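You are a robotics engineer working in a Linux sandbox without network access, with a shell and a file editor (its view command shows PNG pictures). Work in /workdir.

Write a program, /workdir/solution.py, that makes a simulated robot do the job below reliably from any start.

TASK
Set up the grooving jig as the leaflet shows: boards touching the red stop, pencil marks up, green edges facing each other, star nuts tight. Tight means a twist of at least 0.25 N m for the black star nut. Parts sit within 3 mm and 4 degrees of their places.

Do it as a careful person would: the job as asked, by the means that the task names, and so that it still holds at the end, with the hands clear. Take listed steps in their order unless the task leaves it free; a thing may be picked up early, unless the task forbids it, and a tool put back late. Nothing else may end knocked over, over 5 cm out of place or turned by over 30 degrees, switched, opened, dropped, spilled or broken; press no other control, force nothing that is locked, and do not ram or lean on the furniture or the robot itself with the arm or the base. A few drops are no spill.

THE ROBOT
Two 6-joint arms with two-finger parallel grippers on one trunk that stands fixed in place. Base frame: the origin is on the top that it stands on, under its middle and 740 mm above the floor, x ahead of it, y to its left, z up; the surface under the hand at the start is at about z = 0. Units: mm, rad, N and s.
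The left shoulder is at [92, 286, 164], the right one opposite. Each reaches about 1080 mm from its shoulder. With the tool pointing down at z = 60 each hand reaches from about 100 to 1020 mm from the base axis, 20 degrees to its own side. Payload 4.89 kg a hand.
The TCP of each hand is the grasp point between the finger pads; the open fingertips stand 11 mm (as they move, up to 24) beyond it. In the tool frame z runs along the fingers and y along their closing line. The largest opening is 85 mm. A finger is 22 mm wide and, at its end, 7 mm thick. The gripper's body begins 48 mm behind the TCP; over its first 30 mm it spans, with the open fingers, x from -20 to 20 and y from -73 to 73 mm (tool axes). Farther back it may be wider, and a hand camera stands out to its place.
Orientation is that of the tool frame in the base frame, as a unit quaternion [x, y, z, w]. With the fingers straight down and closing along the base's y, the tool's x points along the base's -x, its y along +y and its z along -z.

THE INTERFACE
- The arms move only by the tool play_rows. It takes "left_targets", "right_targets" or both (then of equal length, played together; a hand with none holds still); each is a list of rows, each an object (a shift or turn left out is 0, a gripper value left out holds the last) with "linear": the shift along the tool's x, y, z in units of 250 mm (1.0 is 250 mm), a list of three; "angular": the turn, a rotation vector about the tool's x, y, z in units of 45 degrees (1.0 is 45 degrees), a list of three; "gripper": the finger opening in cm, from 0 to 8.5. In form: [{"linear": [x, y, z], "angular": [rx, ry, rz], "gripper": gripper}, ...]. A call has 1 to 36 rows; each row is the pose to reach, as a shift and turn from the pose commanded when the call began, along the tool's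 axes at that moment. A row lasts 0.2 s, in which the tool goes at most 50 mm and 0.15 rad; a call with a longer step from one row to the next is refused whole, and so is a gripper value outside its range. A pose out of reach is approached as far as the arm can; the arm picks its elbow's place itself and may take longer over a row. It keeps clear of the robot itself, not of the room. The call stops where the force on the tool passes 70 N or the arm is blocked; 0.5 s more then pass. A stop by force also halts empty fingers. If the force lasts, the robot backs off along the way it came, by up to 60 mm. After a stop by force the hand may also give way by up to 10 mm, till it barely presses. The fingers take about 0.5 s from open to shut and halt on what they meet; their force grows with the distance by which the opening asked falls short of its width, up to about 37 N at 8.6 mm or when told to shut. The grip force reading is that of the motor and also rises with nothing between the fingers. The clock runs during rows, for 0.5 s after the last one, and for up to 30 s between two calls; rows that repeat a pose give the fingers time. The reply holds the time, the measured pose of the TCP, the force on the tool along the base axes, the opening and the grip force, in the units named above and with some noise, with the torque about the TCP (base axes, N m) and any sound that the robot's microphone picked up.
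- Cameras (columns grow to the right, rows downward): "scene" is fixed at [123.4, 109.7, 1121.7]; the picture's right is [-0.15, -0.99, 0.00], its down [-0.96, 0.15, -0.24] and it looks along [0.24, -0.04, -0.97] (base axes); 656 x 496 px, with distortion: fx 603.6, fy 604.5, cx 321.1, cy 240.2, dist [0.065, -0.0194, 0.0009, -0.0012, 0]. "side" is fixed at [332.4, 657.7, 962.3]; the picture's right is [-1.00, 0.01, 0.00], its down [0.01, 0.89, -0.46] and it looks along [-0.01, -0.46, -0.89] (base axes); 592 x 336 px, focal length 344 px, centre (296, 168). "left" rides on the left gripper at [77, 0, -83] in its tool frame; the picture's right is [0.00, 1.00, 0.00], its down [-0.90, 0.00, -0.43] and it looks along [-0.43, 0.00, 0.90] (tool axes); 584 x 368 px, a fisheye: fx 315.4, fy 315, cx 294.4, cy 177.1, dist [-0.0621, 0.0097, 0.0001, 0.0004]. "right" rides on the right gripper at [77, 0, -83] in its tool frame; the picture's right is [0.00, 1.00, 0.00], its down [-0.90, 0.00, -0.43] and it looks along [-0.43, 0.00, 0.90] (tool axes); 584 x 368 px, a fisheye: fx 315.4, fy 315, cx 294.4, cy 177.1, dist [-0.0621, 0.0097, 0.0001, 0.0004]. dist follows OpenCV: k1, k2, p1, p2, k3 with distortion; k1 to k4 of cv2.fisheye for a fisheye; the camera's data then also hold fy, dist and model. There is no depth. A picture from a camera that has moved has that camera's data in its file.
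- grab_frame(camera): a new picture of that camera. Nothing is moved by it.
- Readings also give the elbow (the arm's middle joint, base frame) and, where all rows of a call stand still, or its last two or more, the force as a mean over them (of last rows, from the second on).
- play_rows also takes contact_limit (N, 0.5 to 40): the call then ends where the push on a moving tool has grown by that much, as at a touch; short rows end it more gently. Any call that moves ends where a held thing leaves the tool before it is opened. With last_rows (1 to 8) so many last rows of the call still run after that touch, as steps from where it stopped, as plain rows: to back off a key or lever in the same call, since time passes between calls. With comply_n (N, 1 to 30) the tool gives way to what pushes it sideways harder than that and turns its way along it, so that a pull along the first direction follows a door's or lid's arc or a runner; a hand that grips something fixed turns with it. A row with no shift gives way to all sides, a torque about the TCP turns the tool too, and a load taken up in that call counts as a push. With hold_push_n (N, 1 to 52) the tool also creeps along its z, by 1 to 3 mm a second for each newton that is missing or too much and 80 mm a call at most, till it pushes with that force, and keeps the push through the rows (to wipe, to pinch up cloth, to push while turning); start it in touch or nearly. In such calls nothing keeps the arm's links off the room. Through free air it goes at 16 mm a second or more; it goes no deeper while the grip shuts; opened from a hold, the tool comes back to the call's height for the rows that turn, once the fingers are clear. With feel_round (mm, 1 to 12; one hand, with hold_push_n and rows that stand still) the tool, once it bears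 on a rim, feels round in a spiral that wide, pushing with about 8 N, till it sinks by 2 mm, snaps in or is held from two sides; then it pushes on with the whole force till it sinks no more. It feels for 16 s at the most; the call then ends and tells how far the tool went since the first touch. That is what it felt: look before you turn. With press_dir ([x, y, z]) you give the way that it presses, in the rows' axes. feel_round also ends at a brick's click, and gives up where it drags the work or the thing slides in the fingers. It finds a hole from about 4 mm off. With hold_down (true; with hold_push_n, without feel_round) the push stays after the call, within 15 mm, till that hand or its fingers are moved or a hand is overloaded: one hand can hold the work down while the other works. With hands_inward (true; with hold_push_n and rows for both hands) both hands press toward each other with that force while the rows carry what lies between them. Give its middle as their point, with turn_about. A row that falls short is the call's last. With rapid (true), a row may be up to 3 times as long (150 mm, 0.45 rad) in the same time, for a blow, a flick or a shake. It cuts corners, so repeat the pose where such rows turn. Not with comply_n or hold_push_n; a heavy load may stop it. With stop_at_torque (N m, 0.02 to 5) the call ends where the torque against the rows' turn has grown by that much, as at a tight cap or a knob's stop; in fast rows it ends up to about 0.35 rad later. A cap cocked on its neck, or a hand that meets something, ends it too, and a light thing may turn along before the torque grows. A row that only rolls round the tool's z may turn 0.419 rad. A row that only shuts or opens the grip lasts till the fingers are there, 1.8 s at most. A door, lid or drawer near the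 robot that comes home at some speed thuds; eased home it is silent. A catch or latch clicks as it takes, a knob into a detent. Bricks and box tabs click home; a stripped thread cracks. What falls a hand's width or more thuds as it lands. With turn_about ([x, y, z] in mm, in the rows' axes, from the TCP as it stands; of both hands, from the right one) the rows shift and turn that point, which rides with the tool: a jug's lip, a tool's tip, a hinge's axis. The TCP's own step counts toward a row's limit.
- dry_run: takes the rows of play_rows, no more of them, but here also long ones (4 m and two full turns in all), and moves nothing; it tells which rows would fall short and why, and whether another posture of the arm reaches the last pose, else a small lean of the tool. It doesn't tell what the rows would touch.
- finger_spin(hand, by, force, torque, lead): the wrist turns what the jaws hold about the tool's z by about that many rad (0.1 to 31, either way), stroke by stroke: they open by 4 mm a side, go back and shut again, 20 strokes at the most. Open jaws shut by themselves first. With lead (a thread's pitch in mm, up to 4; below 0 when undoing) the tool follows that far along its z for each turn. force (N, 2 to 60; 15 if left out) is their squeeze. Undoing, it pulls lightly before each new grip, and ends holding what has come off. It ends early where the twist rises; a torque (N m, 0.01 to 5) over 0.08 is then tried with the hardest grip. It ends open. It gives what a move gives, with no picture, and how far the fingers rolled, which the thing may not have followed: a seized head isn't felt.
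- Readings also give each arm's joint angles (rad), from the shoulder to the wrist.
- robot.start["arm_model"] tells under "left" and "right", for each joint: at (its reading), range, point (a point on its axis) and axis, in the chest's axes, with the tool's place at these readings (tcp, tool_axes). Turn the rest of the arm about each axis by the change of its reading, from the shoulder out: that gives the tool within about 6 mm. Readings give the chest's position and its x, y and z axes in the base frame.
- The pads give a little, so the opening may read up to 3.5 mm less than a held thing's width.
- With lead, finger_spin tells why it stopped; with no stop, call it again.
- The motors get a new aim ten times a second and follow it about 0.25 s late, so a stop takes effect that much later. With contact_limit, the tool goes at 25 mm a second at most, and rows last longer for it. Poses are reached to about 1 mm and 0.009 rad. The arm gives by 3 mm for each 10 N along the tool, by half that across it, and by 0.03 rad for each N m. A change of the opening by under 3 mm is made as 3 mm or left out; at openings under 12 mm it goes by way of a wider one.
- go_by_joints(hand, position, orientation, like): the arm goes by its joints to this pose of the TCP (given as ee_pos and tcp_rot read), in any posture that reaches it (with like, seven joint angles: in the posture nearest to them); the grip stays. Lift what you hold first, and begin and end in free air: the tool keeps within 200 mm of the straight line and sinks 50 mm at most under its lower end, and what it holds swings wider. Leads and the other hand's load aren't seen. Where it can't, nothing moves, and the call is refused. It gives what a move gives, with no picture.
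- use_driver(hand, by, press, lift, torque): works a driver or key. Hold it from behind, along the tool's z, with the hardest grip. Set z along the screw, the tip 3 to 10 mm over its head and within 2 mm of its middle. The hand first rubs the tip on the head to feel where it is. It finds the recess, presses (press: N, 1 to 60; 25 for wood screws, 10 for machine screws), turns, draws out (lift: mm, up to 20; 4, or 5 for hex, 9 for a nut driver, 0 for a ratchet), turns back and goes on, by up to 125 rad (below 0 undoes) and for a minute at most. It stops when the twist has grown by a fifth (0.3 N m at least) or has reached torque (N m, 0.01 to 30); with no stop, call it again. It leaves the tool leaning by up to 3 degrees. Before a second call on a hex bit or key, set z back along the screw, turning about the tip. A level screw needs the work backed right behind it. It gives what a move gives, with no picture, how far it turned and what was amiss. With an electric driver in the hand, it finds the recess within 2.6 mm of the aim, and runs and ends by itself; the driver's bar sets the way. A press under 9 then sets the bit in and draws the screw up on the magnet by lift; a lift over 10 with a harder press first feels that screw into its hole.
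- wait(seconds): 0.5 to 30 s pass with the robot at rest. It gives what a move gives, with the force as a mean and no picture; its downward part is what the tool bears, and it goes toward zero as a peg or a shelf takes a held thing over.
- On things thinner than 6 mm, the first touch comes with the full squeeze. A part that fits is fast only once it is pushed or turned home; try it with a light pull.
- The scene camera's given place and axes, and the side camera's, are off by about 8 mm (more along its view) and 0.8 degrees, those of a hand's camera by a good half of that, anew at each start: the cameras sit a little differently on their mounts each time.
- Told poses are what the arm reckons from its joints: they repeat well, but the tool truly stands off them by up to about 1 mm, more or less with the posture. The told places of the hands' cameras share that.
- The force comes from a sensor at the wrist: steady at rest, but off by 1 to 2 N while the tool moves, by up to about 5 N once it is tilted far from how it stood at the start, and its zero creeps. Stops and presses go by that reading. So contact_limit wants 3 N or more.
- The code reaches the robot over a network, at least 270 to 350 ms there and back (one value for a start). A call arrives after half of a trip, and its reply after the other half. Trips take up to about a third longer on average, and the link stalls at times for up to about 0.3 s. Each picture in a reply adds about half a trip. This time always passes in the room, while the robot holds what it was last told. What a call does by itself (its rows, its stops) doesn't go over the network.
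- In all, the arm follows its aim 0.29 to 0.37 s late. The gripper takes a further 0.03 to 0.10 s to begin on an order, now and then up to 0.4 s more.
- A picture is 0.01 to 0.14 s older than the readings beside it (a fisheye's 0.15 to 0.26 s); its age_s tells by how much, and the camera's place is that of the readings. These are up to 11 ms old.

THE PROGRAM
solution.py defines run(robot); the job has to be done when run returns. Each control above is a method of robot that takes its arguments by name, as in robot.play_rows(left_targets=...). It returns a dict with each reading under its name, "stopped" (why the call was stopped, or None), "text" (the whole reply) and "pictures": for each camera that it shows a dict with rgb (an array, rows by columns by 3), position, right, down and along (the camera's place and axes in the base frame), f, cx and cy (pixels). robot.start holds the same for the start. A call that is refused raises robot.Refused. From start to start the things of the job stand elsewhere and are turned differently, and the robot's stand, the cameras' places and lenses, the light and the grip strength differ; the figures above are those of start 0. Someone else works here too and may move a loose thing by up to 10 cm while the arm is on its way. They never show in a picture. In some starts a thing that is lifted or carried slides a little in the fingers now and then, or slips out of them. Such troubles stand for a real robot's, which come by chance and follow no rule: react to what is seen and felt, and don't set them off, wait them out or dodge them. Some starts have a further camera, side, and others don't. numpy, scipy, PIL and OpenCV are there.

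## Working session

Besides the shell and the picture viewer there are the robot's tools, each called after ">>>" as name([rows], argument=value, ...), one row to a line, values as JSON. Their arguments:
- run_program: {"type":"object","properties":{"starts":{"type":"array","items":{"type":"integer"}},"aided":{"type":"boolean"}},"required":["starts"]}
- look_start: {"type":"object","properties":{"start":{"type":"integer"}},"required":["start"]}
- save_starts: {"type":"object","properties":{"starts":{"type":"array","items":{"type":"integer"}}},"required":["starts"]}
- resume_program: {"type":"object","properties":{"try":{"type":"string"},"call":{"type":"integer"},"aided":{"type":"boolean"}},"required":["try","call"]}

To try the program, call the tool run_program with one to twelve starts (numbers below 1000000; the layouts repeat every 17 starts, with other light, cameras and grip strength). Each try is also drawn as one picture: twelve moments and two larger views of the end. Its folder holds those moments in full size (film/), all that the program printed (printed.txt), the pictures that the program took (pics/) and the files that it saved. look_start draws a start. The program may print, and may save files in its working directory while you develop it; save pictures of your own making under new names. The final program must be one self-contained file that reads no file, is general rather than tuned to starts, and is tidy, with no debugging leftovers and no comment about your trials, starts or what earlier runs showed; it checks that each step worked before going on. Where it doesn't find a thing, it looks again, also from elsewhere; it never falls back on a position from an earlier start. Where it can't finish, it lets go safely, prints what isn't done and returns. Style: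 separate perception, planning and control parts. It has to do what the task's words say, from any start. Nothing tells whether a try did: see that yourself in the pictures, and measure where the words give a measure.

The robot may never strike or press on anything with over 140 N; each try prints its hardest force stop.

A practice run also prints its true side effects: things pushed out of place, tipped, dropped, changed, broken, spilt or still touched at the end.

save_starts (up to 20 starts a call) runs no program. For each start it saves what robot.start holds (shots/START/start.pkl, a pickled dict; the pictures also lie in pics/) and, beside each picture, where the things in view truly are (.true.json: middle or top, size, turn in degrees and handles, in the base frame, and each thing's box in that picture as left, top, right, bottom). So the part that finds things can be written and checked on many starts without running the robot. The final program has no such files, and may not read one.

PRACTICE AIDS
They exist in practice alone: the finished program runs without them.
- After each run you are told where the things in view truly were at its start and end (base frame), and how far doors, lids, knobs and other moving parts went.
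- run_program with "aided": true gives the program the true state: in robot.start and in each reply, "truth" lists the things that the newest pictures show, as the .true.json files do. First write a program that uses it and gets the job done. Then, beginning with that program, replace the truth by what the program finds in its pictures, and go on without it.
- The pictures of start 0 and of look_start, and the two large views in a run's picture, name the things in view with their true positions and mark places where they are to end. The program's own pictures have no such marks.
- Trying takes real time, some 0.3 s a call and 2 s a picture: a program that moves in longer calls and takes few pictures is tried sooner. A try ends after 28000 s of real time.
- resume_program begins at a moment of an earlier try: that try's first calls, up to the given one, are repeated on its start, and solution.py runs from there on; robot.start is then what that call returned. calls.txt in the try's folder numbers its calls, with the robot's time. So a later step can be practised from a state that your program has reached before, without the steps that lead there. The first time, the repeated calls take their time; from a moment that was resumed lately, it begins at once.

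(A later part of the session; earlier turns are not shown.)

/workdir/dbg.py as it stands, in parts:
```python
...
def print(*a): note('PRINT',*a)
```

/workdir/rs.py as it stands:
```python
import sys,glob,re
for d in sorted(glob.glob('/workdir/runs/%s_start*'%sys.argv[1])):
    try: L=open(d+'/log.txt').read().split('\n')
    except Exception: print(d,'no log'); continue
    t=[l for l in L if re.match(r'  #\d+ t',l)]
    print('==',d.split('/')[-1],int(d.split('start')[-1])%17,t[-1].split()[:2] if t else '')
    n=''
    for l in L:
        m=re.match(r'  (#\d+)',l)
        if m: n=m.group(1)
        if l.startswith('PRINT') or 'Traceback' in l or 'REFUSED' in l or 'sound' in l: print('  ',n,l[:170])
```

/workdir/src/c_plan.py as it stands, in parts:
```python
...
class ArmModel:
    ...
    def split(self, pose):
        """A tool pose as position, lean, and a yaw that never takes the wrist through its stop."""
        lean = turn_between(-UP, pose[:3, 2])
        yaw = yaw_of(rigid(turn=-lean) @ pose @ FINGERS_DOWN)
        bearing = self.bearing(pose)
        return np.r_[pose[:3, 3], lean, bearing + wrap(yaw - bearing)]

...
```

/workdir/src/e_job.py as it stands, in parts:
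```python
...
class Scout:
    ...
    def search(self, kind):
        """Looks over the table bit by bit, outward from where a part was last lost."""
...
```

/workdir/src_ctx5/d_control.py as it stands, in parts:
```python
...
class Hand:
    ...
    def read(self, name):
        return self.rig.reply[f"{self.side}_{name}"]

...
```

>>> run_program(starts=[100,87,88,92,95,97,98], aided=true)

```text
start 100: the program ran to its end; ended at 1726 s after 532 calls; force stops 0; side effects: none; picture: runs/020_start100/film.png
truly, at the start (base frame, mm): penciled maple board middle [316.0, 192.0, 8.0], turned -3.0 degrees; walnut fence strip middle [259.0, 428.0, 8.0], turned -69.0 degrees; green-edged guide rail middle [243.0, -396.0, 6.0], turned 80.0 degrees; penciled maple board middle [325.0, 269.0, 8.0], turned 0.0 degrees; walnut fence strip middle [167.0, -305.0, 8.0], turned -5.0 degrees; green-edged guide rail middle [220.0, -498.0, 6.0], turned 75.0 degrees; wide washer middle [445.0, -4.0, 18.0], turned -90.0 degrees; wide washer middle [445.0, -48.0, 18.0], turned -90.0 degrees; wide washer middle [445.0, -92.0, 18.0], turned -90.0 degrees; wide washer middle [445.0, -136.0, 18.0], turned -90.0 degrees; black star nut middle [402.0, 113.0, 15.0], turned -84.0 degrees; black star nut middle [493.0, 102.0, 13.0], turned -3.0 degrees; black star nut middle [358.0, -305.0, 13.0], turned -128.0 degrees; black star nut middle [463.0, -313.0, 13.0], turned -118.0 degrees; grooving jig leaflet middle [629.0, -70.0, 133.0], turned -90.0 degrees; hardware board middle [445.0, -70.0, 9.0], turned -90.0 degrees
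truly, at the end (base frame, mm): penciled maple board middle [254.0, -70.0, 26.0], turned -90.0 degrees; walnut fence strip middle [351.0, -70.0, 26.0], turned 90.0 degrees; green-edged guide rail middle [280.0, -8.0, 40.0], turned 90.0 degrees; penciled maple board middle [306.0, -70.0, 26.0], turned -90.0 degrees; walnut fence strip middle [208.0, -70.0, 26.0], turned -90.0 degrees; green-edged guide rail middle [280.0, -132.0, 40.0], turned -90.0 degrees; wide washer middle [209.0, -8.0, 47.0], turned -156.0 degrees; wide washer middle [351.0, -7.0, 47.0], turned -80.0 degrees; wide washer middle [351.0, -132.0, 47.0], turned -83.0 degrees; wide washer middle [208.0, -133.0, 47.0], turned -178.0 degrees; black star nut middle [209.0, -7.0, 60.0], turned -90.0 degrees; black star nut middle [351.0, -8.0, 60.0], turned -153.0 degrees; black star nut middle [209.0, -132.0, 60.0], turned 111.0 degrees; black star nut middle [351.0, -133.0, 60.0], turned 146.0 degrees; pointed walnut brace middle [337.0, 777.0, 15.0], turned 0.0 degrees; pointed walnut brace middle [233.0, 777.0, 15.0], turned 0.0 degrees

start 87: the program ran to its end; ended at 1529 s after 492 calls; force stops 0; side effects: none; picture: runs/020_start87/film.png
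truly, at the start (base frame, mm): penciled maple board middle [375.0, 235.0, 8.0], turned 0.0 degrees; walnut fence strip middle [292.0, 477.0, 8.0], turned 42.0 degrees; green-edged guide rail middle [366.0, -343.0, 6.0], turned 99.0 degrees; penciled maple board middle [455.0, 321.0, 8.0], turned -7.0 degrees; walnut fence strip middle [330.0, -258.0, 8.0], turned 1.0 degrees; green-edged guide rail middle [327.0, -486.0, 6.0], turned -125.0 degrees; wide washer middle [495.0, 46.0, 18.0], turned -90.0 degrees; wide washer middle [495.0, 2.0, 18.0], turned -90.0 degrees; wide washer middle [495.0, -42.0, 18.0], turned -90.0 degrees; wide washer middle [495.0, -86.0, 18.0], turned -90.0 degrees; black star nut middle [507.0, 172.0, 22.0], turned 169.0 degrees; black star nut middle [495.0, 94.0, 22.0], turned -90.0 degrees; black star nut middle [561.0, -284.0, 13.0], turned 69.0 degrees; black star nut middle [453.0, -192.0, 15.0], turned 169.0 degrees; grooving jig leaflet middle [671.0, 12.0, 133.0], turned -92.0 degrees; hardware board middle [495.0, -20.0, 9.0], turned -90.0 degrees
truly, at the end (base frame, mm): penciled maple board middle [303.0, -20.0, 26.0], turned -90.0 degrees; walnut fence strip middle [401.0, -19.0, 26.0], turned 90.0 degrees; green-edged guide rail middle [330.0, 42.0, 40.0], turned 90.0 degrees; penciled maple board middle [355.0, -20.0, 26.0], turned -90.0 degrees; walnut fence strip middle [259.0, -20.0, 26.0], turned 90.0 degrees; green-edged guide rail middle [330.0, -82.0, 40.0], turned -90.0 degrees; wide washer middle [259.0, 42.0, 47.0], turned -139.0 degrees; wide washer middle [401.0, -82.0, 47.0], turned 178.0 degrees; wide washer middle [259.0, -83.0, 47.0], turned 179.0 degrees; black star nut middle [401.0, 42.0, 60.0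], turned 87.0 degrees; black star nut middle [259.0, 42.0, 60.0], turned 51.0 degrees; black star nut middle [401.0, -83.0, 60.0], turned -163.0 degrees; black star nut middle [259.0, -83.0, 60.0], turned 24.0 degrees

start 88: the program ran to its end; ended at 1908 s after 584 calls; force stops 0; side effects: none; picture: runs/020_start88/film.png
truly, at the start (base frame, mm): penciled maple board middle [300.0, 336.0, 8.0], turned -2.0 degrees; walnut fence strip middle [307.0, 573.0, 8.0], turned -125.0 degrees; green-edged guide rail middle [325.0, -220.0, 6.0], turned 90.0 degrees; penciled maple board middle [375.0, 419.0, 8.0], turned 0.0 degrees; walnut fence strip middle [327.0, -161.0, 8.0], turned -1.0 degrees; green-edged guide rail middle [113.0, -235.0, 6.0], turned 34.0 degrees; wide washer middle [503.0, 136.0, 18.0], turned -88.0 degrees; wide washer middle [504.0, 92.0, 18.0], turned -88.0 degrees; wide washer middle [506.0, 48.0, 18.0], turned -88.0 degrees; wide washer middle [507.0, 4.0, 18.0], turned -88.0 degrees; black star nut middle [476.0, 253.0, 22.0], turned 14.0 degrees; black star nut middle [457.0, -40.0, 13.0], turned 136.0 degrees; black star nut middle [388.0, -282.0, 13.0], turned -173.0 degrees; black star nut middle [515.0, -212.0, 13.0], turned -166.0 degrees; grooving jig leaflet middle [670.0, 120.0, 133.0], turned -92.0 degrees; hardware board middle [505.0, 70.0, 9.0], turned -88.0 degrees
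truly, at the end (base frame, mm): penciled maple board middle [304.0, 80.0, 26.0], turned -90.0 degrees; walnut fence strip middle [402.0, 80.0, 26.0], turned -90.0 degrees; green-edged guide rail middle [330.0, 143.0, 40.0], turned 90.0 degrees; penciled maple board middle [356.0, 80.0, 26.0], turned -90.0 degrees; walnut fence strip middle [258.0, 80.0, 26.0], turned -90.0 degrees; green-edged guide rail middle [330.0, 18.0, 40.0], turned -90.0 degrees; wide washer middle [258.0, 143.0, 47.0], turned -83.0 degrees; wide washer middle [402.0, 18.0, 47.0], turned -99.0 degrees; wide washer middle [402.0, 143.0, 47.0], turned 12.0 degrees; wide washer middle [259.0, 18.0, 47.0], turned 14.0 degrees; black star nut middle [259.0, 142.0, 60.0], turned -178.0 degrees; black star nut middle [401.0, 142.0, 60.0], turned 51.0 degrees; black star nut middle [259.0, 17.0, 60.0], turned 53.0 degrees; black star nut middle [401.0, 17.0, 60.0], turned 50.0 degrees; pointed walnut brace middle [283.0, 927.0, 15.0], turned 0.0 degrees; pointed walnut brace middle [387.0, 927.0, 15.0], turned 0.0 degrees

start 92: the program ran to its end; ended at 1844 s after 562 calls; force stops 0; side effects: none; picture: runs/020_start92/film.png
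truly, at the start (base frame, mm): penciled maple board middle [370.0, 143.0, 8.0], turned 0.0 degrees; walnut fence strip middle [316.0, 362.0, 8.0], turned 158.0 degrees; green-edged guide rail middle [328.0, -415.0, 6.0], turned 86.0 degrees; penciled maple board middle [373.0, 222.0, 8.0], turned 1.0 degrees; walnut fence strip middle [333.0, -350.0, 8.0], turned 3.0 degrees; green-edged guide rail middle [452.0, -551.0, 6.0], turned 67.0 degrees; wide washer middle [520.0, -67.0, 18.0], turned -88.0 degrees; wide washer middle [522.0, -111.0, 18.0], turned -88.0 degrees; wide washer middle [524.0, -155.0, 18.0], turned -88.0 degrees; wide washer middle [525.0, -199.0, 18.0], turned -88.0 degrees; black star nut middle [532.0, 55.0, 22.0], turned -55.0 degrees; black star nut middle [457.0, 65.0, 15.0], turned -68.0 degrees; black star nut middle [457.0, -276.0, 15.0], turned 58.0 degrees; black star nut middle [450.0, -135.0, 15.0], turned -175.0 degrees; grooving jig leaflet middle [679.0, -120.0, 133.0], turned -90.0 degrees; hardware board middle [523.0, -133.0, 9.0], turned -88.0 degrees
truly, at the end (base frame, mm): penciled maple board middle [304.0, -120.0, 26.0], turned -90.0 degrees; walnut fence strip middle [401.0, -120.0, 26.0], turned 90.0 degrees; green-edged guide rail middle [331.0, -58.0, 40.0], turned 90.0 degrees; penciled maple board middle [357.0, -120.0, 26.0], turned -90.0 degrees; walnut fence strip middle [259.0, -120.0, 26.0], turned 90.0 degrees; green-edged guide rail middle [330.0, -183.0, 40.0], turned -90.0 degrees; wide washer middle [258.0, -57.0, 47.0], turned -85.0 degrees; wide washer middle [401.0, -58.0, 47.0], turned -160.0 degrees; wide washer middle [259.0, -183.0, 47.0], turned -64.0 degrees; wide washer middle [401.0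, -183.0, 47.0], turned -17.0 degrees; black star nut middle [259.0, -58.0, 60.0], turned -157.0 degrees; black star nut middle [401.0, -183.0, 60.0], turned 145.0 degrees; black star nut middle [259.0, -183.0, 60.0], turned -129.0 degrees; black star nut middle [401.0, -58.0, 60.0], turned 25.0 degrees; pointed walnut brace middle [387.0, 727.0, 15.0], turned 0.0 degrees; short lattice bar middle [335.0, 805.0, 15.0], turned 0.0 degrees

start 95: the program ran to its end; ended at 2043 s after 641 calls; force stops 0; side effects: none; picture: runs/020_start95/film.png
truly, at the start (base frame, mm): penciled maple board middle [414.0, 225.0, 8.0], turned 1.0 degrees; walnut fence strip middle [343.0, 499.0, 8.0], turned 82.0 degrees; green-edged guide rail middle [325.0, -320.0, 6.0], turned 90.0 degrees; penciled maple board middle [369.0, 309.0, 8.0], turned 0.0 degrees; walnut fence strip middle [320.0, -256.0, 8.0], turned 2.0 degrees; green-edged guide rail middle [278.0, -447.0, 6.0], turned -89.0 degrees; wide washer middle [507.0, -22.0, 18.0], turned -86.0 degrees; wide washer middle [510.0, -66.0, 18.0], turned -86.0 degrees; wide washer middle [513.0, -110.0, 18.0], turned -86.0 degrees; wide washer middle [516.0, -154.0, 18.0], turned -86.0 degrees; black star nut middle [523.0, 86.0, 22.0], turned -7.0 degrees; black star nut middle [504.0, 26.0, 22.0], turned -86.0 degrees; black star nut middle [532.0, -335.0, 13.0], turned 85.0 degrees; black star nut middle [191.0, -370.0, 13.0], turned -153.0 degrees; grooving jig leaflet middle [669.0, -48.0, 133.0], turned -89.0 degrees; hardware board middle [511.0, -88.0, 9.0], turned -86.0 degrees
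truly, at the end (base frame, mm): penciled maple board middle [303.0, -20.0, 26.0], turned -90.0 degrees; walnut fence strip middle [401.0, -20.0, 26.0], turned 91.0 degrees; green-edged guide rail middle [330.0, 43.0, 40.0], turned 90.0 degrees; penciled maple board middle [356.0, -20.0, 26.0], turned -90.0 degrees; walnut fence strip middle [258.0, -20.0, 26.0], turned 90.0 degrees; green-edged guide rail middle [329.0, -82.0, 40.0], turned -90.0 degrees; wide washer middle [259.0, 42.0, 47.0], turned -70.0 degrees; wide washer middle [401.0, 42.0, 47.0], turned -112.0 degrees; wide washer middle [259.0, -83.0, 47.0], turned -180.0 degrees; wide washer middle [401.0, -82.0, 47.0], turned -93.0 degrees; black star nut middle [401.0, 42.0, 60.0], turned 139.0 degrees; black star nut middle [259.0, 42.0, 60.0], turned 119.0 degrees; black star nut middle [259.0, -83.0, 60.0], turned -94.0 degrees; black star nut middle [401.0, -83.0, 60.0], turned -66.0 degrees; pointed walnut brace middle [283.0, 827.0, 15.0], turned 0.0 degrees; pointed walnut brace middle [387.0, 827.0, 15.0], turned 0.0 degrees

start 97: the program ran to its end; ended at 1791 s after 589 calls; force stops 0; side effects: none; picture: runs/020_start97/film.png
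truly, at the start (base frame, mm): penciled maple board middle [425.0, 342.0, 8.0], turned 1.0 degrees; walnut fence strip middle [211.0, 526.0, 8.0], turned -8.0 degrees; green-edged guide rail middle [300.0, -236.0, 6.0], turned 87.0 degrees; penciled maple board middle [388.0, 421.0, 8.0], turned -2.0 degrees; walnut fence strip middle [324.0, -141.0, 8.0], turned 1.0 degrees; green-edged guide rail middle [315.0, -347.0, 6.0], turned -94.0 degrees; wide washer middle [490.0, 158.0, 18.0], turned -88.0 degrees; wide washer middle [491.0, 114.0, 18.0], turned -88.0 degrees; wide washer middle [492.0, 70.0, 18.0], turned -88.0 degrees; wide washer middle [494.0, 26.0, 18.0], turned -88.0 degrees; black star nut middle [454.0, 269.0, 21.0], turned -124.0 degrees; black star nut middle [526.0, 259.0, 13.0], turned -82.0 degrees; black star nut middle [458.0, -276.0, 13.0], turned 13.0 degrees; black star nut middle [520.0, -206.0, 13.0], turned -65.0 degrees; grooving jig leaflet middle [679.0, 80.0, 133.0], turned -90.0 degrees; hardware board middle [492.0, 92.0, 9.0], turned -88.0 degrees
truly, at the end (base frame, mm): penciled maple board middle [304.0, 80.0, 26.0], turned -90.0 degrees; walnut fence strip middle [401.0, 79.0, 26.0], turned 90.0 degrees; green-edged guide rail middle [330.0, 143.0, 40.0], turned 90.0 degrees; penciled maple board middle [356.0, 80.0, 26.0], turned -90.0 degrees; walnut fence strip middle [259.0, 80.0, 26.0], turned 90.0 degrees; green-edged guide rail middle [330.0, 17.0, 40.0], turned -90.0 degrees; wide washer middle [401.0, 18.0, 47.0], turned 8.0 degrees; black star nut middle [401.0, 17.0, 60.0], turned -15.0 degrees; black star nut middle [259.0, 142.0, 60.0], turned 70.0 degrees; black star nut middle [259.0, 17.0, 60.0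], turned 167.0 degrees; black star nut middle [401.0, 142.0, 60.0], turned 120.0 degrees

start 98: the program ran to its end; ended at 1729 s after 570 calls; force stops 0; side effects: none; picture: runs/020_start98/film.png
truly, at the start (base frame, mm): penciled maple board middle [342.0, 366.0, 8.0], turned 0.0 degrees; walnut fence strip middle [271.0, 601.0, 8.0], turned -17.0 degrees; green-edged guide rail middle [325.0, -220.0, 6.0], turned 90.0 degrees; penciled maple board middle [379.0, 453.0, 8.0], turned -178.0 degrees; walnut fence strip middle [248.0, -151.0, 8.0], turned -9.0 degrees; green-edged guide rail middle [209.0, -311.0, 6.0], turned 93.0 degrees; wide washer middle [509.0, 107.0, 18.0], turned -89.0 degrees; wide washer middle [510.0, 63.0, 18.0], turned -89.0 degrees; wide washer middle [510.0, 19.0, 18.0], turned -89.0 degrees; wide washer middle [511.0, -25.0, 18.0], turned -89.0 degrees; black star nut middle [456.0, 275.0, 13.0], turned -162.0 degrees; black star nut middle [509.0, 155.0, 22.0], turned -89.0 degrees; black star nut middle [500.0, -214.0, 13.0], turned 84.0 degrees; black star nut middle [411.0, -318.0, 13.0], turned 83.0 degrees; grooving jig leaflet middle [650.0, 15.0, 133.0], turned -90.0 degrees; hardware board middle [510.0, 41.0, 9.0], turned -89.0 degrees
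truly, at the end (base frame, mm): penciled maple board middle [304.0, 80.0, 26.0], turned -90.0 degrees; walnut fence strip middle [401.0, 80.0, 26.0], turned -90.0 degrees; green-edged guide rail middle [330.0, 142.0, 40.0], turned 90.0 degrees; penciled maple board middle [356.0, 80.0, 26.0], turned -90.0 degrees; walnut fence strip middle [259.0, 80.0, 26.0], turned -90.0 degrees; green-edged guide rail middle [330.0, 18.0, 40.0], turned -90.0 degrees; black star nut middle [401.0, 142.0, 60.0], turned 105.0 degrees; black star nut middle [259.0, 142.0, 60.0], turned 77.0 degrees; black star nut middle [401.0, 18.0, 60.0], turned -34.0 degrees; black star nut middle [259.0, 17.0, 60.0], turned -73.0 degrees; pointed walnut brace middle [283.0, 927.0, 15.0], turned 0.0 degrees; pointed walnut brace middle [387.0, 927.0, 15.0], turned 0.0 degrees
```

```bash
cd /workdir && python3 rs.py 020; grep -h "leant" runs/020*/log.txt | head
```

```text
== 020_start100 15 ['#532', 't1725.9']
   #133 PRINT fence strip 1: the fence strip has slipped
   #532 PRINT The jig is set up.
   #532 PRINT cpu 88 s, 295 MB
== 020_start87 2 ['#492', 't1528.9']
   #492 PRINT The jig is set up.
   #492 PRINT cpu 63 s, 293 MB
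== 020_start88 3 ['#584', 't1907.4']
   #136 PRINT fence strip 1: the fence strip is not where it was
   #389 PRINT washer 4: the washer is not where it was
   #420 PRINT washer 4: the fingers did not get hold of the washer
   #584 PRINT The jig is set up.
   #584 PRINT cpu 116 s, 295 MB
== 020_start92 7 ['#562', 't1843.6']
   #47 PRINT board 1: the board is not where it was
   #460 PRINT star nut 3: the star nut sits askew in the fingers
   #562 PRINT The jig is set up.
   #562 PRINT cpu 101 s, 295 MB
== 020_start95 10 ['#641', 't2042.9']
   #160 PRINT fence strip 2: the fence strip is not where it was
   #488 PRINT star nut 4: the star nut is not where it was
   #517 PRINT star nut 4: the star nut is not where it was
   #543 PRINT star nut 4: the star nut is not where it was
   #573 PRINT star nut 4: the star nut is not where it was
   #641 PRINT The jig is set up.
   #641 PRINT cpu 166 s, 294 MB
== 020_start97 12 ['#589', 't1791.2']
   #270 PRINT washer 1: the arm did not get there
   #348 PRINT washer 3: the washer has slipped
   #589 PRINT The jig is set up.
   #589 PRINT cpu 105 s, 291 MB
== 020_start98 13 ['#570', 't1728.5']
   #346 PRINT washer 4: the washer is not where it was
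   #376 PRINT washer 4: the fingers did not get hold of the washer
   #488 PRINT star nut 3: the star nut is not where it was
   #570 PRINT The jig is set up.
   #570 PRINT cpu 104 s, 297 MB
```

```bash
cd /workdir && cat tr.py; cat > why.py <<'E'
import sys,re,subprocess
# context of each setback: the lines before it
run=sys.argv[1]; pat=sys.argv[2] if len(sys.argv)>2 else ''; n=int(sys.argv[3]) if len(sys.argv)>3 else 5
L=open('runs/%s/log.txt'%run).read().split('\n')
for k,l in enumerate(L):
    if l.startswith('PRINT') and ':' in l and re.search(pat,l):
        for m in L[k-n-1:k-1]:
            m=re.sub(r' T \[.*?\]','',m); m=re.sub(r'(\d\.\d)\d',r'\1',m); print(re.sub(' +',' ',m)[:230])
        print('***',l)
E
for r in 019_start84 019_start85 019_start93 020_start88 020_start98; do echo == $r; python3 why.py $r "washer 4: the washer is not" 3; python3 tr.py $r 0 700 washer | tail -3; done
```

```text
import sys,pickle,glob
T=__import__('dd').read(sys.argv[1])[2]; a,b=int(sys.argv[2]),int(sys.argv[3]); last={}
for n,t in T:
    if a<=n<=b:
        o=['%s y%d t%d'%([int(v) for v in x['centre']],x['yaw'],x.get('tilt',0)) for x in t if sys.argv[4] in x['name']]
        new=[x for x in o if x not in last]
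        for x in new: last[x]=1
        if new: print(n,*new)
== 019_start84
 #455 t992.4 r 9r <567.1 -84.3 230.8 y-162.1 t171.6> F [-0.3 0.3 0.9] gap 84.8 0.2 
 #456 look right pic157 <567.1 -84.3 230.8 y-162.1 t171.6>
 = measure_lying washer, (pic156, pic157), <671.6 -50.2 31.8 y123.7 t3.7> -> None 0.2s
*** PRINT washer 4: the washer is not where it was
489 [401, -83, 53] y11 t1
490 [401, -83, 52] y11 t1
491 [401, -83, 47] y10 t0
== 019_start85
 #350 t721.8 l 9r <581.1 199.2 235.2 y166.6 t171.4> F [-0.2 0. -0.9] gap 85.0 0.1 
 #351 look left pic126 <581.1 199.2 235.2 y166.6 t171.4>
 = measure_lying washer, (pic125, pic126), <687.7 173.8 36.5 y89.2 t18.6> -> None 0.2s
*** PRINT washer 4: the washer is not where it was
392 [401, 18, 52] y-66 t3
393 [401, 18, 51] y-66 t3
394 [401, 17, 47] y-66 t0
== 019_start93
 #438 t930.3 r 9r <566.1 -200.2 233.7 y-130.8 t171.2> F [ 0.3 0.7 -0.1] gap 85.2 0.1 
 #439 look right pic158 <566.1 -200.2 233.7 y-130.8 t171.2>
 = measure_lying washer, (pic157, pic158), <637.9 -116.6 34.8 y-45.2 t5.1> -> None 0.2s
*** PRINT washer 4: the washer is not where it was
476 [351, -132, 52] y-80 t1
477 [351, -132, 47] y-79 t0
509 [351, -132, 47] y-78 t0
== 020_start88
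 #388 t846.1 l 15r <625.7 317.6 232.5 y121.6 t171.3> F [0.6 0.1 0.1] gap 85.2 0.0 
 #389 look left pic136 <625.7 317.6 232.5 y121.6 t171.3>
 = measure_lying washer, (pic135, pic136), <681.9 224.0 32.7 y92.4 t68.9> -> None 0.3s
*** PRINT washer 4: the washer is not where it was
456 [401, 18, 49] y-99 t8
457 [401, 18, 48] y-99 t7
458 [402, 18, 47] y-99 t0
== 020_start98
 #345 t657.9 l 9r <587.7 -74.1 232.6 y-134.9 t171.3> F [-2.3 0.9 0. ] gap 85.2 0.0 
 #346 look left pic121 <587.7 -74.1 232.6 y-134.9 t171.3>
 = measure_lying washer, (pic120, pic121), <665.5 4.9 33.4 y-75.4 t14.9> -> None 0.2s
*** PRINT washer 4: the washer is not where it was
417 [401, 17, 51] y-160 t3
418 [401, 17, 52] y-160 t3
419 [401, 17, 47] y-161 t0
```

```bash
cd /workdir && for r in 019_start84 019_start85 019_start93 020_start88 020_start98; do echo == $r; grep STOCK runs/$r/log.txt | head -1 | grep -o "asher([^)]*)" | tr '\n' ' '; echo; python3 tr.py $r 0 440 washer | head -3 | cut -c1-200; done; python3 why.py 020_start88 "did not get hold" 12;  python3 why.py 020_start98 "did not get hold" 9; sed -n '1,/^def find_parts/p' src/b_q_round.py
```

```text
== 019_start84
asher(498 35 19 y56 t2) asher(497 -9 19 y-26 t2) asher(496 -53 19 y12 t2) asher(495 -97 19 y33 t3) 
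1 [498, 36, 18] y-91 t0 [497, -8, 18] y-91 t0 [496, -52, 18] y-91 t0 [495, -96, 18] y-91 t0
346 [498, 37, 18] y-84 t0 [497, -9, 18] y-91 t0
379 [498, 37, 18] y-83 t0 [497, -8, 19] y-91 t0
== 019_start85
asher(494 14 21 y95 t4) asher(494 58 20 y-169 t3) asher(495 102 20 y22 t3) asher(495 146 19 y124 t2) 
1 [495, 146, 18] y-90 t0 [495, 102, 18] y-90 t0 [495, 58, 18] y-90 t0 [495, 14, 18] y-90 t0
279 [495, 146, 18] y-91 t1
280 [494, 146, 92] y-91 t1
== 019_start93
asher(637 -117 36 y79 t5) asher(434 -60 20 y-21 t2) asher(433 -17 20 y107 t2) asher(434 -104 20 y-180 t3) 
1 [434, -17, 18] y-90 t0 [434, -61, 18] y-90 t0 [435, -105, 18] y-90 t0 [435, -149, 18] y-90 t0
371 [434, -17, 18] y-89 t1
372 [434, -17, 92] y-89 t1
== 020_start88
asher(502 136 20 y-131 t1) asher(504 92 20 y138 t2) asher(506 48 19 y-143 t2) asher(507 5 19 y-90 t2) 
1 [503, 136, 18] y-88 t0 [504, 92, 18] y-88 t0 [506, 48, 18] y-88 t0 [507, 4, 18] y-88 t0
314 [503, 136, 18] y-88 t1
315 [503, 136, 92] y-88 t1
== 020_start98
asher(666 5 33 y-75 t15) asher(508 107 20 y96 t3) asher(508 63 20 y173 t3) asher(511 -24 17 y175 t2) 
1 [509, 107, 18] y-89 t0 [510, 63, 18] y-89 t0 [510, 19, 18] y-89 t0 [511, -25, 18] y-89 t0
270 [509, 63, 18] y-89 t0 [510, -25, 18] y-89 t0
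271 [509, 108, 90] y-89 t0
> take Grip(left washer<504.4 91.9 19.5 y-97.2 t0.0> hold<0.0 0.0 19.2 y-120.0 t180.0> o42)
 #414 t926.5 l 15r <504.7 92.3 113.0 y142.9 t179.8> F [ 0.8 0.8 -0.2] gap 42.0 0.0 
 #415 look left pic148 <504.7 92.3 113.0 y142.9 t179.8>
 = refit_round washer, (pic148), <504.4 91.9 19.5 y-97.2 t0.0>, ndarray, (2, 2, 0.5, 0.0, 0.0, 0.0) -> (<504.6 92.0 19.5 y-97.2 t0.1>, 1.2) 0.1s
 = measure_again washer, pic148, <504.4 91.9 19.5 y-97.2 t0.0> -> <504.6 92.0 19.5 y-97.2 t0.1> 0.1s
 #416 t929.1 l 4r <504.8 92.2 67.1 y142.9 t179.8> F [1. 0.9 0.3] gap 42.0 0.0 
 #417 look left pic149 <504.8 92.2 67.1 y142.9 t179.8>
 = refit_round washer, (pic149), <504.6 92.0 19.5 y-97.2 t0.1>, ndarray, (2, 2, 0.5, 0.0, 0.0, 0.0) -> (<504.4 92.0 19.6 y-97.2 t0.1>, 1.1) 0.1s
 = measure_again washer, pic149, <504.6 92.0 19.5 y-97.2 t0.1> -> <504.4 92.0 19.6 y-97.2 t0.1> 0.1s
 #418 t932.4 l 8r {'contact_limit': 4.0} <504.7 92.5 38.6 y142.9 t179.8> F [ 0.8 0.9 -0.1] gap 42.0 0.0 
 #419 t934.0 l 2r <505.0 92.1 40.9 y142.5 t179.8> F [0.2 2.4 5.7] gap 14.0 0.1 
 #420 t936.0 l 2r <505.0 92.1 40.9 y142.5 t179.8> F [ 1. 0.6 -0.1] gap 42.0 0.0 
*** PRINT washer 4: the fingers did not get hold of the washer
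 = refit_round washer, (pic133), <509.1 18.8 19.3 y80.5 t0.0>, ndarray, (2, 2, 0.5, 0.0, 0.0, 0.0) -> (<509.2 18.6 19.4 y80.5 t0.2>, 1.2) 0.1s
 = measure_again washer, pic133, <509.1 18.8 19.3 y80.5 t0.0> -> <509.2 18.6 19.4 y80.5 t0.2> 0.1s
 #372 t723.6 r 4r <509.6 18.4 66.2 y-39.7 t179.8> F [ 0.5 0.8 -0.3] gap 42.0 0.1 
 #373 look right pic134 <509.6 18.4 66.2 y-39.7 t179.8>
 = refit_round washer, (pic134), <509.2 18.6 19.4 y80.5 t0.2>, ndarray, (2, 2, 0.5, 0.0, 0.0, 0.0) -> (<509.3 18.6 19.3 y80.5 t0.2>, 1.2) 0.1s
 = measure_again washer, pic134, <509.2 18.6 19.4 y80.5 t0.2> -> <509.3 18.6 19.3 y80.5 t0.2> 0.1s
 #374 t726.7 r 8r {'contact_limit': 4.0} <510.0 18.6 38.9 y-39.1 t179.4> F [0.3 0.1 0.1] gap 42.0 0.2 
 #375 t728.4 r 2r <510.4 19.5 41.8 y-39.2 t179.0> F [0. 1.8 4.7] gap 14.4 0.2 
 #376 t730.3 r 2r <510.4 19.5 41.8 y-39.1 t178.9> F [ 0.1 0.3 -0.6] gap 42.0 0.2 
*** PRINT washer 4: the fingers did not get hold of the washer


# ---------------------------------------------------------------------------- nuts and washers

def edge_field(rgb, clear):
    """Each edge's direction as a doubled angle, about 1 long on an edge of any contrast."""
    logs = np.log(np.maximum(rgb, 0) + 20)
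    logs = cv2.GaussianBlur(logs + 0.7 * (logs - logs.mean(2, keepdims=True)), (0, 0), 0.7)
    across, down = (cv2.Sobel(logs, cv2.CV_32F, dx, 1 - dx) / 8 for dx in (1, 0))
    field = np.stack([(across ** 2 - down ** 2).mean(2), (2 * across * down).mean(2)], -1)
    power = length(field)
    floor = 4 * np.median(power[clear > 0.5]) + 2e-5 if (clear > 0.5).any() else 1.0
    return field * (clear / (cv2.dilate(power, disc(2)) + floor))[..., None]


def hardware_likeness(rgb, clear):
    """Per pixel, from -1 to 1: how much it looks like black plastic, like brass, and like steel."""
    hue = hue_of(rgb)
    grey = np.exp(-0.5 * (length(hue) / 14) ** 2)
    brass = np.clip((hue[..., 1] - 50) / 20, 0, 1) * (hue[..., 0] < 55)
    dark = np.clip((1.25 - rgb.mean(2) / table_brightness(rgb, clear > 0.5)) / 0.5, 0, 1)
    return ((2 * np.stack([grey * dark, brass, grey], -1) - 1) * clear[..., None]).astype(np.float32)


class Window:
    """A straightened cut-out of a picture round a point, in which many poses can be tried at once."""

    def __init__(self, picture, centre, half):
        self.eye, self.depth = picture.eye, length(centre - picture.eye)
        self.axes = rigid(turn=turn_between(UP, unit(centre - self.eye)))[:3, :3]
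        self.cell = self.depth / picture.lens.focal[0]
        self.middle = int(half / self.cell)
        steps = np.arange(-self.middle, self.middle + 1) * self.cell
        pixels = picture.project(centre + np.stack(np.meshgrid(steps, steps), -1) @ self.axes[:, :2].T)
        rgb, clear = sample(picture.rgb, pixels), sample(picture.clear, pixels)
        self.edges, self.materials = edge_field(rgb, clear), hardware_likeness(rgb, clear)
        self.blurred = {}

    def pixels(self, poses, points):
        """Where points, given in a thing's frame, show at each of its poses."""
        local = points @ (self.axes.T @ poses[:, :3, :3]).swapaxes(1, 2) + ((poses[:, :3, 3] - self.eye) @ self.axes)[:, None]
        return self.middle + local[..., :2] * (self.depth / self.cell / local[..., 2:])

    def on_edges(self, poses, points, along, blur):
        """How well each of these edge points lies on an edge that runs its way, within `blur` mm."""
        if blur not in self.blurred:
            width = max(blur / self.cell, 0.3)
            self.blurred[blur] = cv2.GaussianBlur(self.edges, (0, 0), width) * np.float32(np.hypot(1, width))
        pixels = self.pixels(poses, points)
        run = self.pixels(poses, points + along) - pixels
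        field, (dx, dy) = sample(self.blurred[blur], pixels), np.moveaxis(run, -1, 0)
        return (field[..., 0] * (dy ** 2 - dx ** 2) - 2 * field[..., 1] * dx * dy) / (length(run) / self.cell + 1e-6)


class Drum:
    """An upright prism in a thing's frame, round or with six lobes."""

    def __init__(self, radius, top, bottom, count, lobe=0.0):
        self.radius, self.top, self.bottom = radius, top, bottom
        angles = np.arange(count) * 2 * np.pi / count
        self.ring = heading(angles) * (radius + lobe * np.cos(6 * angles))[:, None]
        self.along = (np.roll(self.ring, -1, 0) - np.roll(self.ring, 1, 0)) / 2
        self.outward = unit(np.cross(self.along, UP))

    def hides(self, eyes, points):
        hidden = np.zeros((len(eyes), points.shape[-2]), bool)
        for height in (self.top, (self.top + self.bottom) / 2, self.bottom):
            part = (height - points[..., 2]) / (eyes[:, None, 2] - points[..., 2] + 1e-6)
            crossing = points[..., :2] + part[..., None] * (eyes[:, None, :2] - points[..., :2])
            hidden |= (part > 1e-3) & ((crossing ** 2).sum(-1) < self.radius ** 2)
        return hidden

    def edges(self, eyes):
        """Points, their steps along the edge, and their weights for each eye; inner edges count less than the outline."""
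        faces_eye = eyes @ self.outward.T > (self.ring * self.outward).sum(1)
        for height, end_shows in ((self.top, eyes[:, 2] > self.top), (self.bottom, eyes[:, 2] < self.bottom)):
            yield self.ring + height * UP, self.along, np.array([0, 1, 0.5])[faces_eye + 1 * end_shows[:, None]]
        sideways = np.cross(UP, eyes) @ self.ring.T
        heights = np.linspace(self.top, self.bottom, 9)[1::2, None] * UP
        sides = np.concatenate([self.ring[pick(sideways, 1)][:, None] + heights for pick in (np.argmin, np.argmax)], 1)
        yield sides, (self.top - self.bottom) / 4 * UP, 1.0


STAR, HUB, WASHER_RIM = Drum(18.0, -0.3, -12.5, 48, 1.8), Drum(9.5, -12.8, -24.4, 20), Drum(12.0, 0, -2, 32)
WASHER_HOLE = Drum(4.3, 0, -2, 12)
STAR_SPOTS = np.r_[heading(np.arange(12) * np.pi / 6) * 15 - 6.5 * UP, [(0, 0, -2), (0, 0, -11)]]
HUB_SPOTS = np.concatenate([heading(np.arange(6) * np.pi / 3) * 7 - depth * UP for depth in (17, 22.5)])
WASHER_SPOTS = heading(np.arange(12) * np.pi / 6) * 9


def eyes_in(window, poses):
    return ((window.eye - poses[:, :3, 3])[:, None] @ poses[:, :3, :3])[:, 0]


def nut_score(window, poses, blur):
    """About 1 where a nut at this pose explains the picture, about 0 where there is none."""
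    eyes, outline = eyes_in(window, poses), 0.0
    for drum, other in ((STAR, HUB), (HUB, STAR)):
        for points, along, weights in drum.edges(eyes):
            outline = outline + (weights * ~other.hides(eyes, points) * window.on_edges(poses, points, along, blur)).sum(1)
    plastic = sample(window.materials, window.pixels(poses, STAR_SPOTS))[..., 0]
    plastic = np.where(HUB.hides(eyes, STAR_SPOTS), 0.5, plastic).mean(1)
    brass = (sample(window.materials, window.pixels(poses, HUB_SPOTS))[..., 1] * ~STAR.hides(eyes, HUB_SPOTS)).mean(1)
    return outline / 130 + 0.3 * plastic + 0.3 * brass


def washer_score(window, poses, blur):
    """The same for a washer. Seen nearly edge on it would match any straight edge, so that counts for little."""
    eyes = eyes_in(window, poses)
    outline = window.on_edges(poses, WASHER_HOLE.ring, WASHER_HOLE.along, blur).sum(1)
    for points, along, weights in WASHER_RIM.edges(eyes):
        outline = outline + (weights * window.on_edges(poses, points, along, blur)).sum(1)
    steel = sample(window.materials, window.pixels(poses, WASHER_SPOTS))[..., 2].mean(1)
    return outline / 100 * np.clip(unit(eyes)[:, 2] / 0.6, 0, 1) + 0.3 * steel


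def jitter(chance, poses, shift, turn, pivot):
    """The poses, each shifted along the base's axes and turned about its own axes through `pivot`, at random."""
    moved = poses.copy()
    moved[:, :3, :3] = poses[:, :3, :3] @ Rotation.from_rotvec(chance.normal(0, turn, (len(poses), 3))).as_matrix()
    moved[:, :3, 3] += (poses[:, :3, :3] - moved[:, :3, :3]) @ pivot + chance.normal(0, shift, (len(poses), 3))
    return moved


CLIMB_STAGES = [(100, 2.0, 2.0, 0.16), (40, 1.2, 1.2, 0.1), (12, 0.7, 0.7, 0.06), (4, 0.4, 0.35, 0.03), (1, 0.2, 0.15, 0.012)]


def climb(kind, pictures, seeds, doubt):
    """Lets the best seed poses climb the kind's score, less their `doubt`, by random steps that get finer.

    Returns the best pose and its score."""
    windows = [Window(picture, (seeds[:, :3] @ np.r_[kind.middle, 1]).mean(0), 48) for picture in pictures]
    measure = nut_score if kind is NUT else washer_score

    def score(poses, blur):
        return np.mean([measure(window, poses, blur) for window in windows], 0) - doubt(poses)

    chance, poses = np.random.default_rng(0), seeds
    for kept, blur, shift, turn in CLIMB_STAGES:
        poses = poses[np.argsort(-score(poses, blur))[:kept]]
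        count = max(400 // len(poses), 8)
        for _ in range(3):
            tries = jitter(chance, np.repeat(poses, count, 0), shift, turn, kind.middle).reshape(len(poses), count, 4, 4)
            tries[:, 0] = poses
            scores = score(tries.reshape(-1, 4, 4), blur).reshape(len(poses), count)
            poses = tries[np.arange(len(poses)), scores.argmax(1)]
    return poses[0], scores.max()


def fit_round(kind, pictures, near):
    """The pose of the nut or washer that lies within some 10 mm of `near`, in any position, and how well it shows."""
    chance = np.random.default_rng(0)
    tilts = np.r_[abs(chance.normal(0, 12, 1200)), chance.uniform(20, 60, 1600), chance.uniform(60, 180, 1200)]
    tilts = np.radians(tilts if kind is NUT else tilts[:1500])
    ways, spins = chance.uniform(0, 2 * np.pi, (2, len(tilts)))
    seeds = np.tile(np.eye(4), (len(tilts), 1, 1))
    seeds[:, :3, :3] = Rotation.from_euler("ZYZ", np.c_[ways, tilts, spins]).as_matrix()
    seeds[:, :3, 3] = near + chance.normal(0, 4.5, (len(seeds), 3)) - seeds[:, :3, :3] @ kind.middle
    return climb(kind, pictures, seeds, lambda poses: 3 * np.minimum(1 - abs(poses[:, 2, 2]), 0.01))


def refit_round(kind, pictures, guess, axes, spreads):
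    """The same near a known pose; `spreads` tell how far it may shift along and lean toward the given axes."""
    chance, count = np.random.default_rng(0), 1500
    middle, spreads = carry(guess, kind.middle), np.array(spreads, float)
    seeds = np.tile(guess, (count, 1, 1))
    leans = np.cross(guess[:3, 2], chance.normal(0, spreads[3:], (count, 3)) @ axes.T)
    spins = chance.uniform(0, np.pi / 3, (count, 1)) * guess[:3, 2]
    seeds[:, :3, :3] = (Rotation.from_rotvec(leans) * Rotation.from_rotvec(spins)).as_matrix() @ guess[:3, :3]
    seeds[:, :3, 3] = middle + chance.normal(0, spreads[:3], (count, 3)) @ axes.T - seeds[:, :3, :3] @ kind.middle

    def doubt(poses):
        off = np.c_[(poses[:, :3] @ np.r_[kind.middle, 1] - middle) @ axes, (poses[:, :3, 2] - guess[:3, 2]) @ axes]
        return 0.03 * (np.sqrt(1 + (2 * off / spreads) ** 2) - 1).sum(1)

    pose, score = climb(kind, pictures, seeds, doubt)
    return leant(shifted(guess, pose[:3, 3] - guess[:3, 3]), pose[:3, 2]), score


def ring_scores(mosaic, inner, outer, material):
    """At each cell: how well a round thing of this material, its rim between the two radii, shows there."""
    reach = np.arange(-int(outer / mosaic.cell) - 1, int(outer / mosaic.cell) + 2) * mosaic.cell
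    down, across = np.meshgrid(reach, reach, indexing="ij")
    radius, angle = np.hypot(down, across), np.arctan2(down, across)
    band = np.clip(np.minimum(radius - inner, outer - radius) / mosaic.cell + 0.5, 0, 1) * mosaic.cell / (np.pi * (inner + outer))
    face = (radius < inner) & (radius > 5)

    def measure(rgb, seen):
        field = edge_field(rgb, cv2.erode(seen.astype(np.float32), disc(3)))
        rim = sum(cv2.filter2D(field[..., k], -1, band * wave(2 * angle)) for k, wave in enumerate((np.cos, np.sin)))
        return rim + 0.4 * cv2.filter2D(hardware_likeness(rgb, seen)[..., material], -1, face / face.sum())

    return mosaic.blend(measure)


def find_round(kind, pictures, count, height, **region):
    """Up to `count` nuts or washers near `height`: (pose, how well it shows) pairs."""
    mosaic = Mosaic(pictures, height, cell=2 if kind is NUT else 1.5, **region)
    scores = ring_scores(mosaic, 14, 23, 0) if kind is NUT else ring_scores(mosaic, 10, 14, 2)
    found = []
    for cell in mosaic.peaks(scores, 0.2, lambda cell: length(mosaic.points - mosaic.points[cell]) < 0.8 * kind.width, count):
        spot = mosaic.points[cell]
        rim = spot + heading(np.arange(5.0)) * kind.width / 2
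        views = [picture for picture in pictures if picture.sees(rim).sum() > 3 and unit(picture.eye - spot)[2] > 0.55]
        if views:
            found.append(fit_round(kind, sorted(views, key=lambda picture: length(picture.eye - spot))[:3], spot))
    return found


# ---------------------------------------------------------------------------- any part

LEAST_SCORES = {WASHER: 0.68, NUT: 0.68}
LEAST_SHARE = 0.6


def shows(kind, score, lenience=0.0):
    return score > LEAST_SCORES.get(kind, LEAST_SHARE) - lenience


def find_parts(kind, pictures, count, height, **region):
```

```bash
cd /workdir && python3 why.py 020_start95 "star nut" 1; grep STOCK runs/020_start95/log.txt | while read l; do echo "$l" | grep -o "nut([^)]*)" | tr '\n' ' '; echo; done; python3 tr.py 020_start95 0 640 nut | grep -v "259\|401\|258\|402" | head; python3 why.py 019_start84 "star nut" 1;  python3 why.py 020_start98 "star nut" 1; python3 why.py 020_start92 "star nut" 3;  python3 why.py 020_start97 "washer" 5
```

```text
 = measure_again star nut, pic176, <191.3 -369.6 26.0 y-93.7 t4.1> -> None 0.4s
*** PRINT star nut 4: the star nut is not where it was
 = measure_again star nut, pic189, <190.1 -369.8 24.8 y-92.6 t0.1> -> None 0.4s
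*** PRINT star nut 4: the star nut is not where it was
 = measure_again star nut, pic200, <191.7 -370.2 25.6 y86.4 t4.6> -> None 0.4s
*** PRINT star nut 4: the star nut is not where it was
 = measure_again star nut, pic213, <190.9 -369.5 25.8 y-33.4 t0.0> -> None 0.4s
*** PRINT star nut 4: the star nut is not where it was
nut(504 26 34 y94 t1) nut(532 -334 24 y-33 t0) nut(524 87 32 y113 t2) nut(191 -370 24 y88 t1) 
nut(532 -334 22 y-35 t3) nut(191 -370 23 y88 t3) nut(523 86 34 y173 t4) nut(504 26 34 y34 t2) 
nut(191 -369 25 y27 t1) 
nut(191 -370 26 y-33 t1) 
nut(191 -370 26 y27 t2) 
nut(191 -369 26 y-33 t3) 
1 [343, 499, 8] y82 t0 [320, -256, 8] y2 t0 [523, 86, 22] y-7 t0 [504, 26, 22] y-86 t0 [532, -335, 13] y85 t0 [191, -370, 13] y-153 t0
9 [283, 827, 15] y0 t0 [387, 827, 15] y0 t0
132 [320, -255, 8] y2 t0
133 [319, -255, 101] y2 t0
135 [260, -20, 101] y90 t0
136 [260, -20, 101] y89 t0
159 [407, 476, 8] y89 t0
165 [283, 860, 15] y0 t0
187 [387, 860, 15] y0 t0
193 [406, 476, 8] y89 t0
 = fit_jig <-0.5 0.4 0.4 y0.0 t0.0>
*** PRINT star nut 1: the star nut sits askew in the fingers
 = measure_again star nut, pic216, <178.3 -351.3 25.5 y-28.3 t0.2> -> None 0.4s
*** PRINT star nut 3: the star nut is not where it was
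 = measure_again star nut, pic239, <178.1 -351.2 25.7 y32.9 t0.0> -> None 0.4s
*** PRINT star nut 4: the star nut is not where it was
 = measure_again star nut, pic250, <178.0 -351.5 25.3 y152.3 t0.2> -> None 0.4s
*** PRINT star nut 4: the star nut is not where it was
 = measure_again star nut, pic178, <499.9 -213.8 23.9 y23.9 t0.0> -> None 0.4s
*** PRINT star nut 3: the star nut is not where it was
 #460 look right pic163 <256.9 -182.8 95.4 y-180.0 t179.7>
 = refit_round star nut, (pic163), <258.4 -182.9 84.1 y-30.0 t0.2>, ndarray, (2.5, 0.4, 1.5, 0.1, 0.0, 0.1) -> (<258.7 -182.9 83.7 y-30.0 t0.4>, 0.9) 0.4s
 = fit_jig <0.3 0.4 0.1 y-0.0 t0.0>
*** PRINT star nut 3: the star nut sits askew in the fingers
 #268 look left pic90 <490.9 157.3 98.8 y-90.1 t179.7>
 = measure_lying washer, (pic89, pic90), <489.9 157.2 19.7 y28.8 t1.8> -> <490.1 157.1 19.8 y170.1 t0.0> 0.2s
> take Grip(right washer<490.1 157.1 19.8 y170.1 t0.0> hold<0.0 0.0 19.2 y180.0 t180.0> o42)
 #269 t583.5 l 17r <299.4 721.4 398.7 y-134.2 t179.5> F [ 0. -1.2 0. ] gap 85.3 0.0 
 #270 t590.3 r 29r <494.2 154.7 108.5 y-10.3 t179.6> F [-0.5 0.2 0.6] gap 42.1 0.0 
*** PRINT washer 1: the arm did not get there
 #345 t734.1 l 9r {'contact_limit': 4.0} <490.1 24.9 38.3 y-138.0 t179.6> F [-0.6 -1.1 0.4] gap 42.5 0.1 
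 #346 t736.3 l 2r <490.9 24.4 41.2 y-138.1 t179.5> F [-0.9 -1.3 6.4] gap 22.0 39.1 
 #347 t738.2 l 5r <489.8 25.0 112.0 y-138.1 t179.6> F [ 0.3 -1.7 0.1] gap 22.0 38.7 
 #348 look left pic121 <489.8 25.0 112.0 y-138.1 t179.6>
 = refit_round washer, (pic121), <489.0 25.9 90.0 y41.9 t0.1>, ndarray, (2.5, 0.4, 1.5, 0.1, 0.0, 0.1) -> (<491.4 27.8 90.0 y41.9 t1.2>, 0.4) 0.2s
*** PRINT washer 3: the washer has slipped
```

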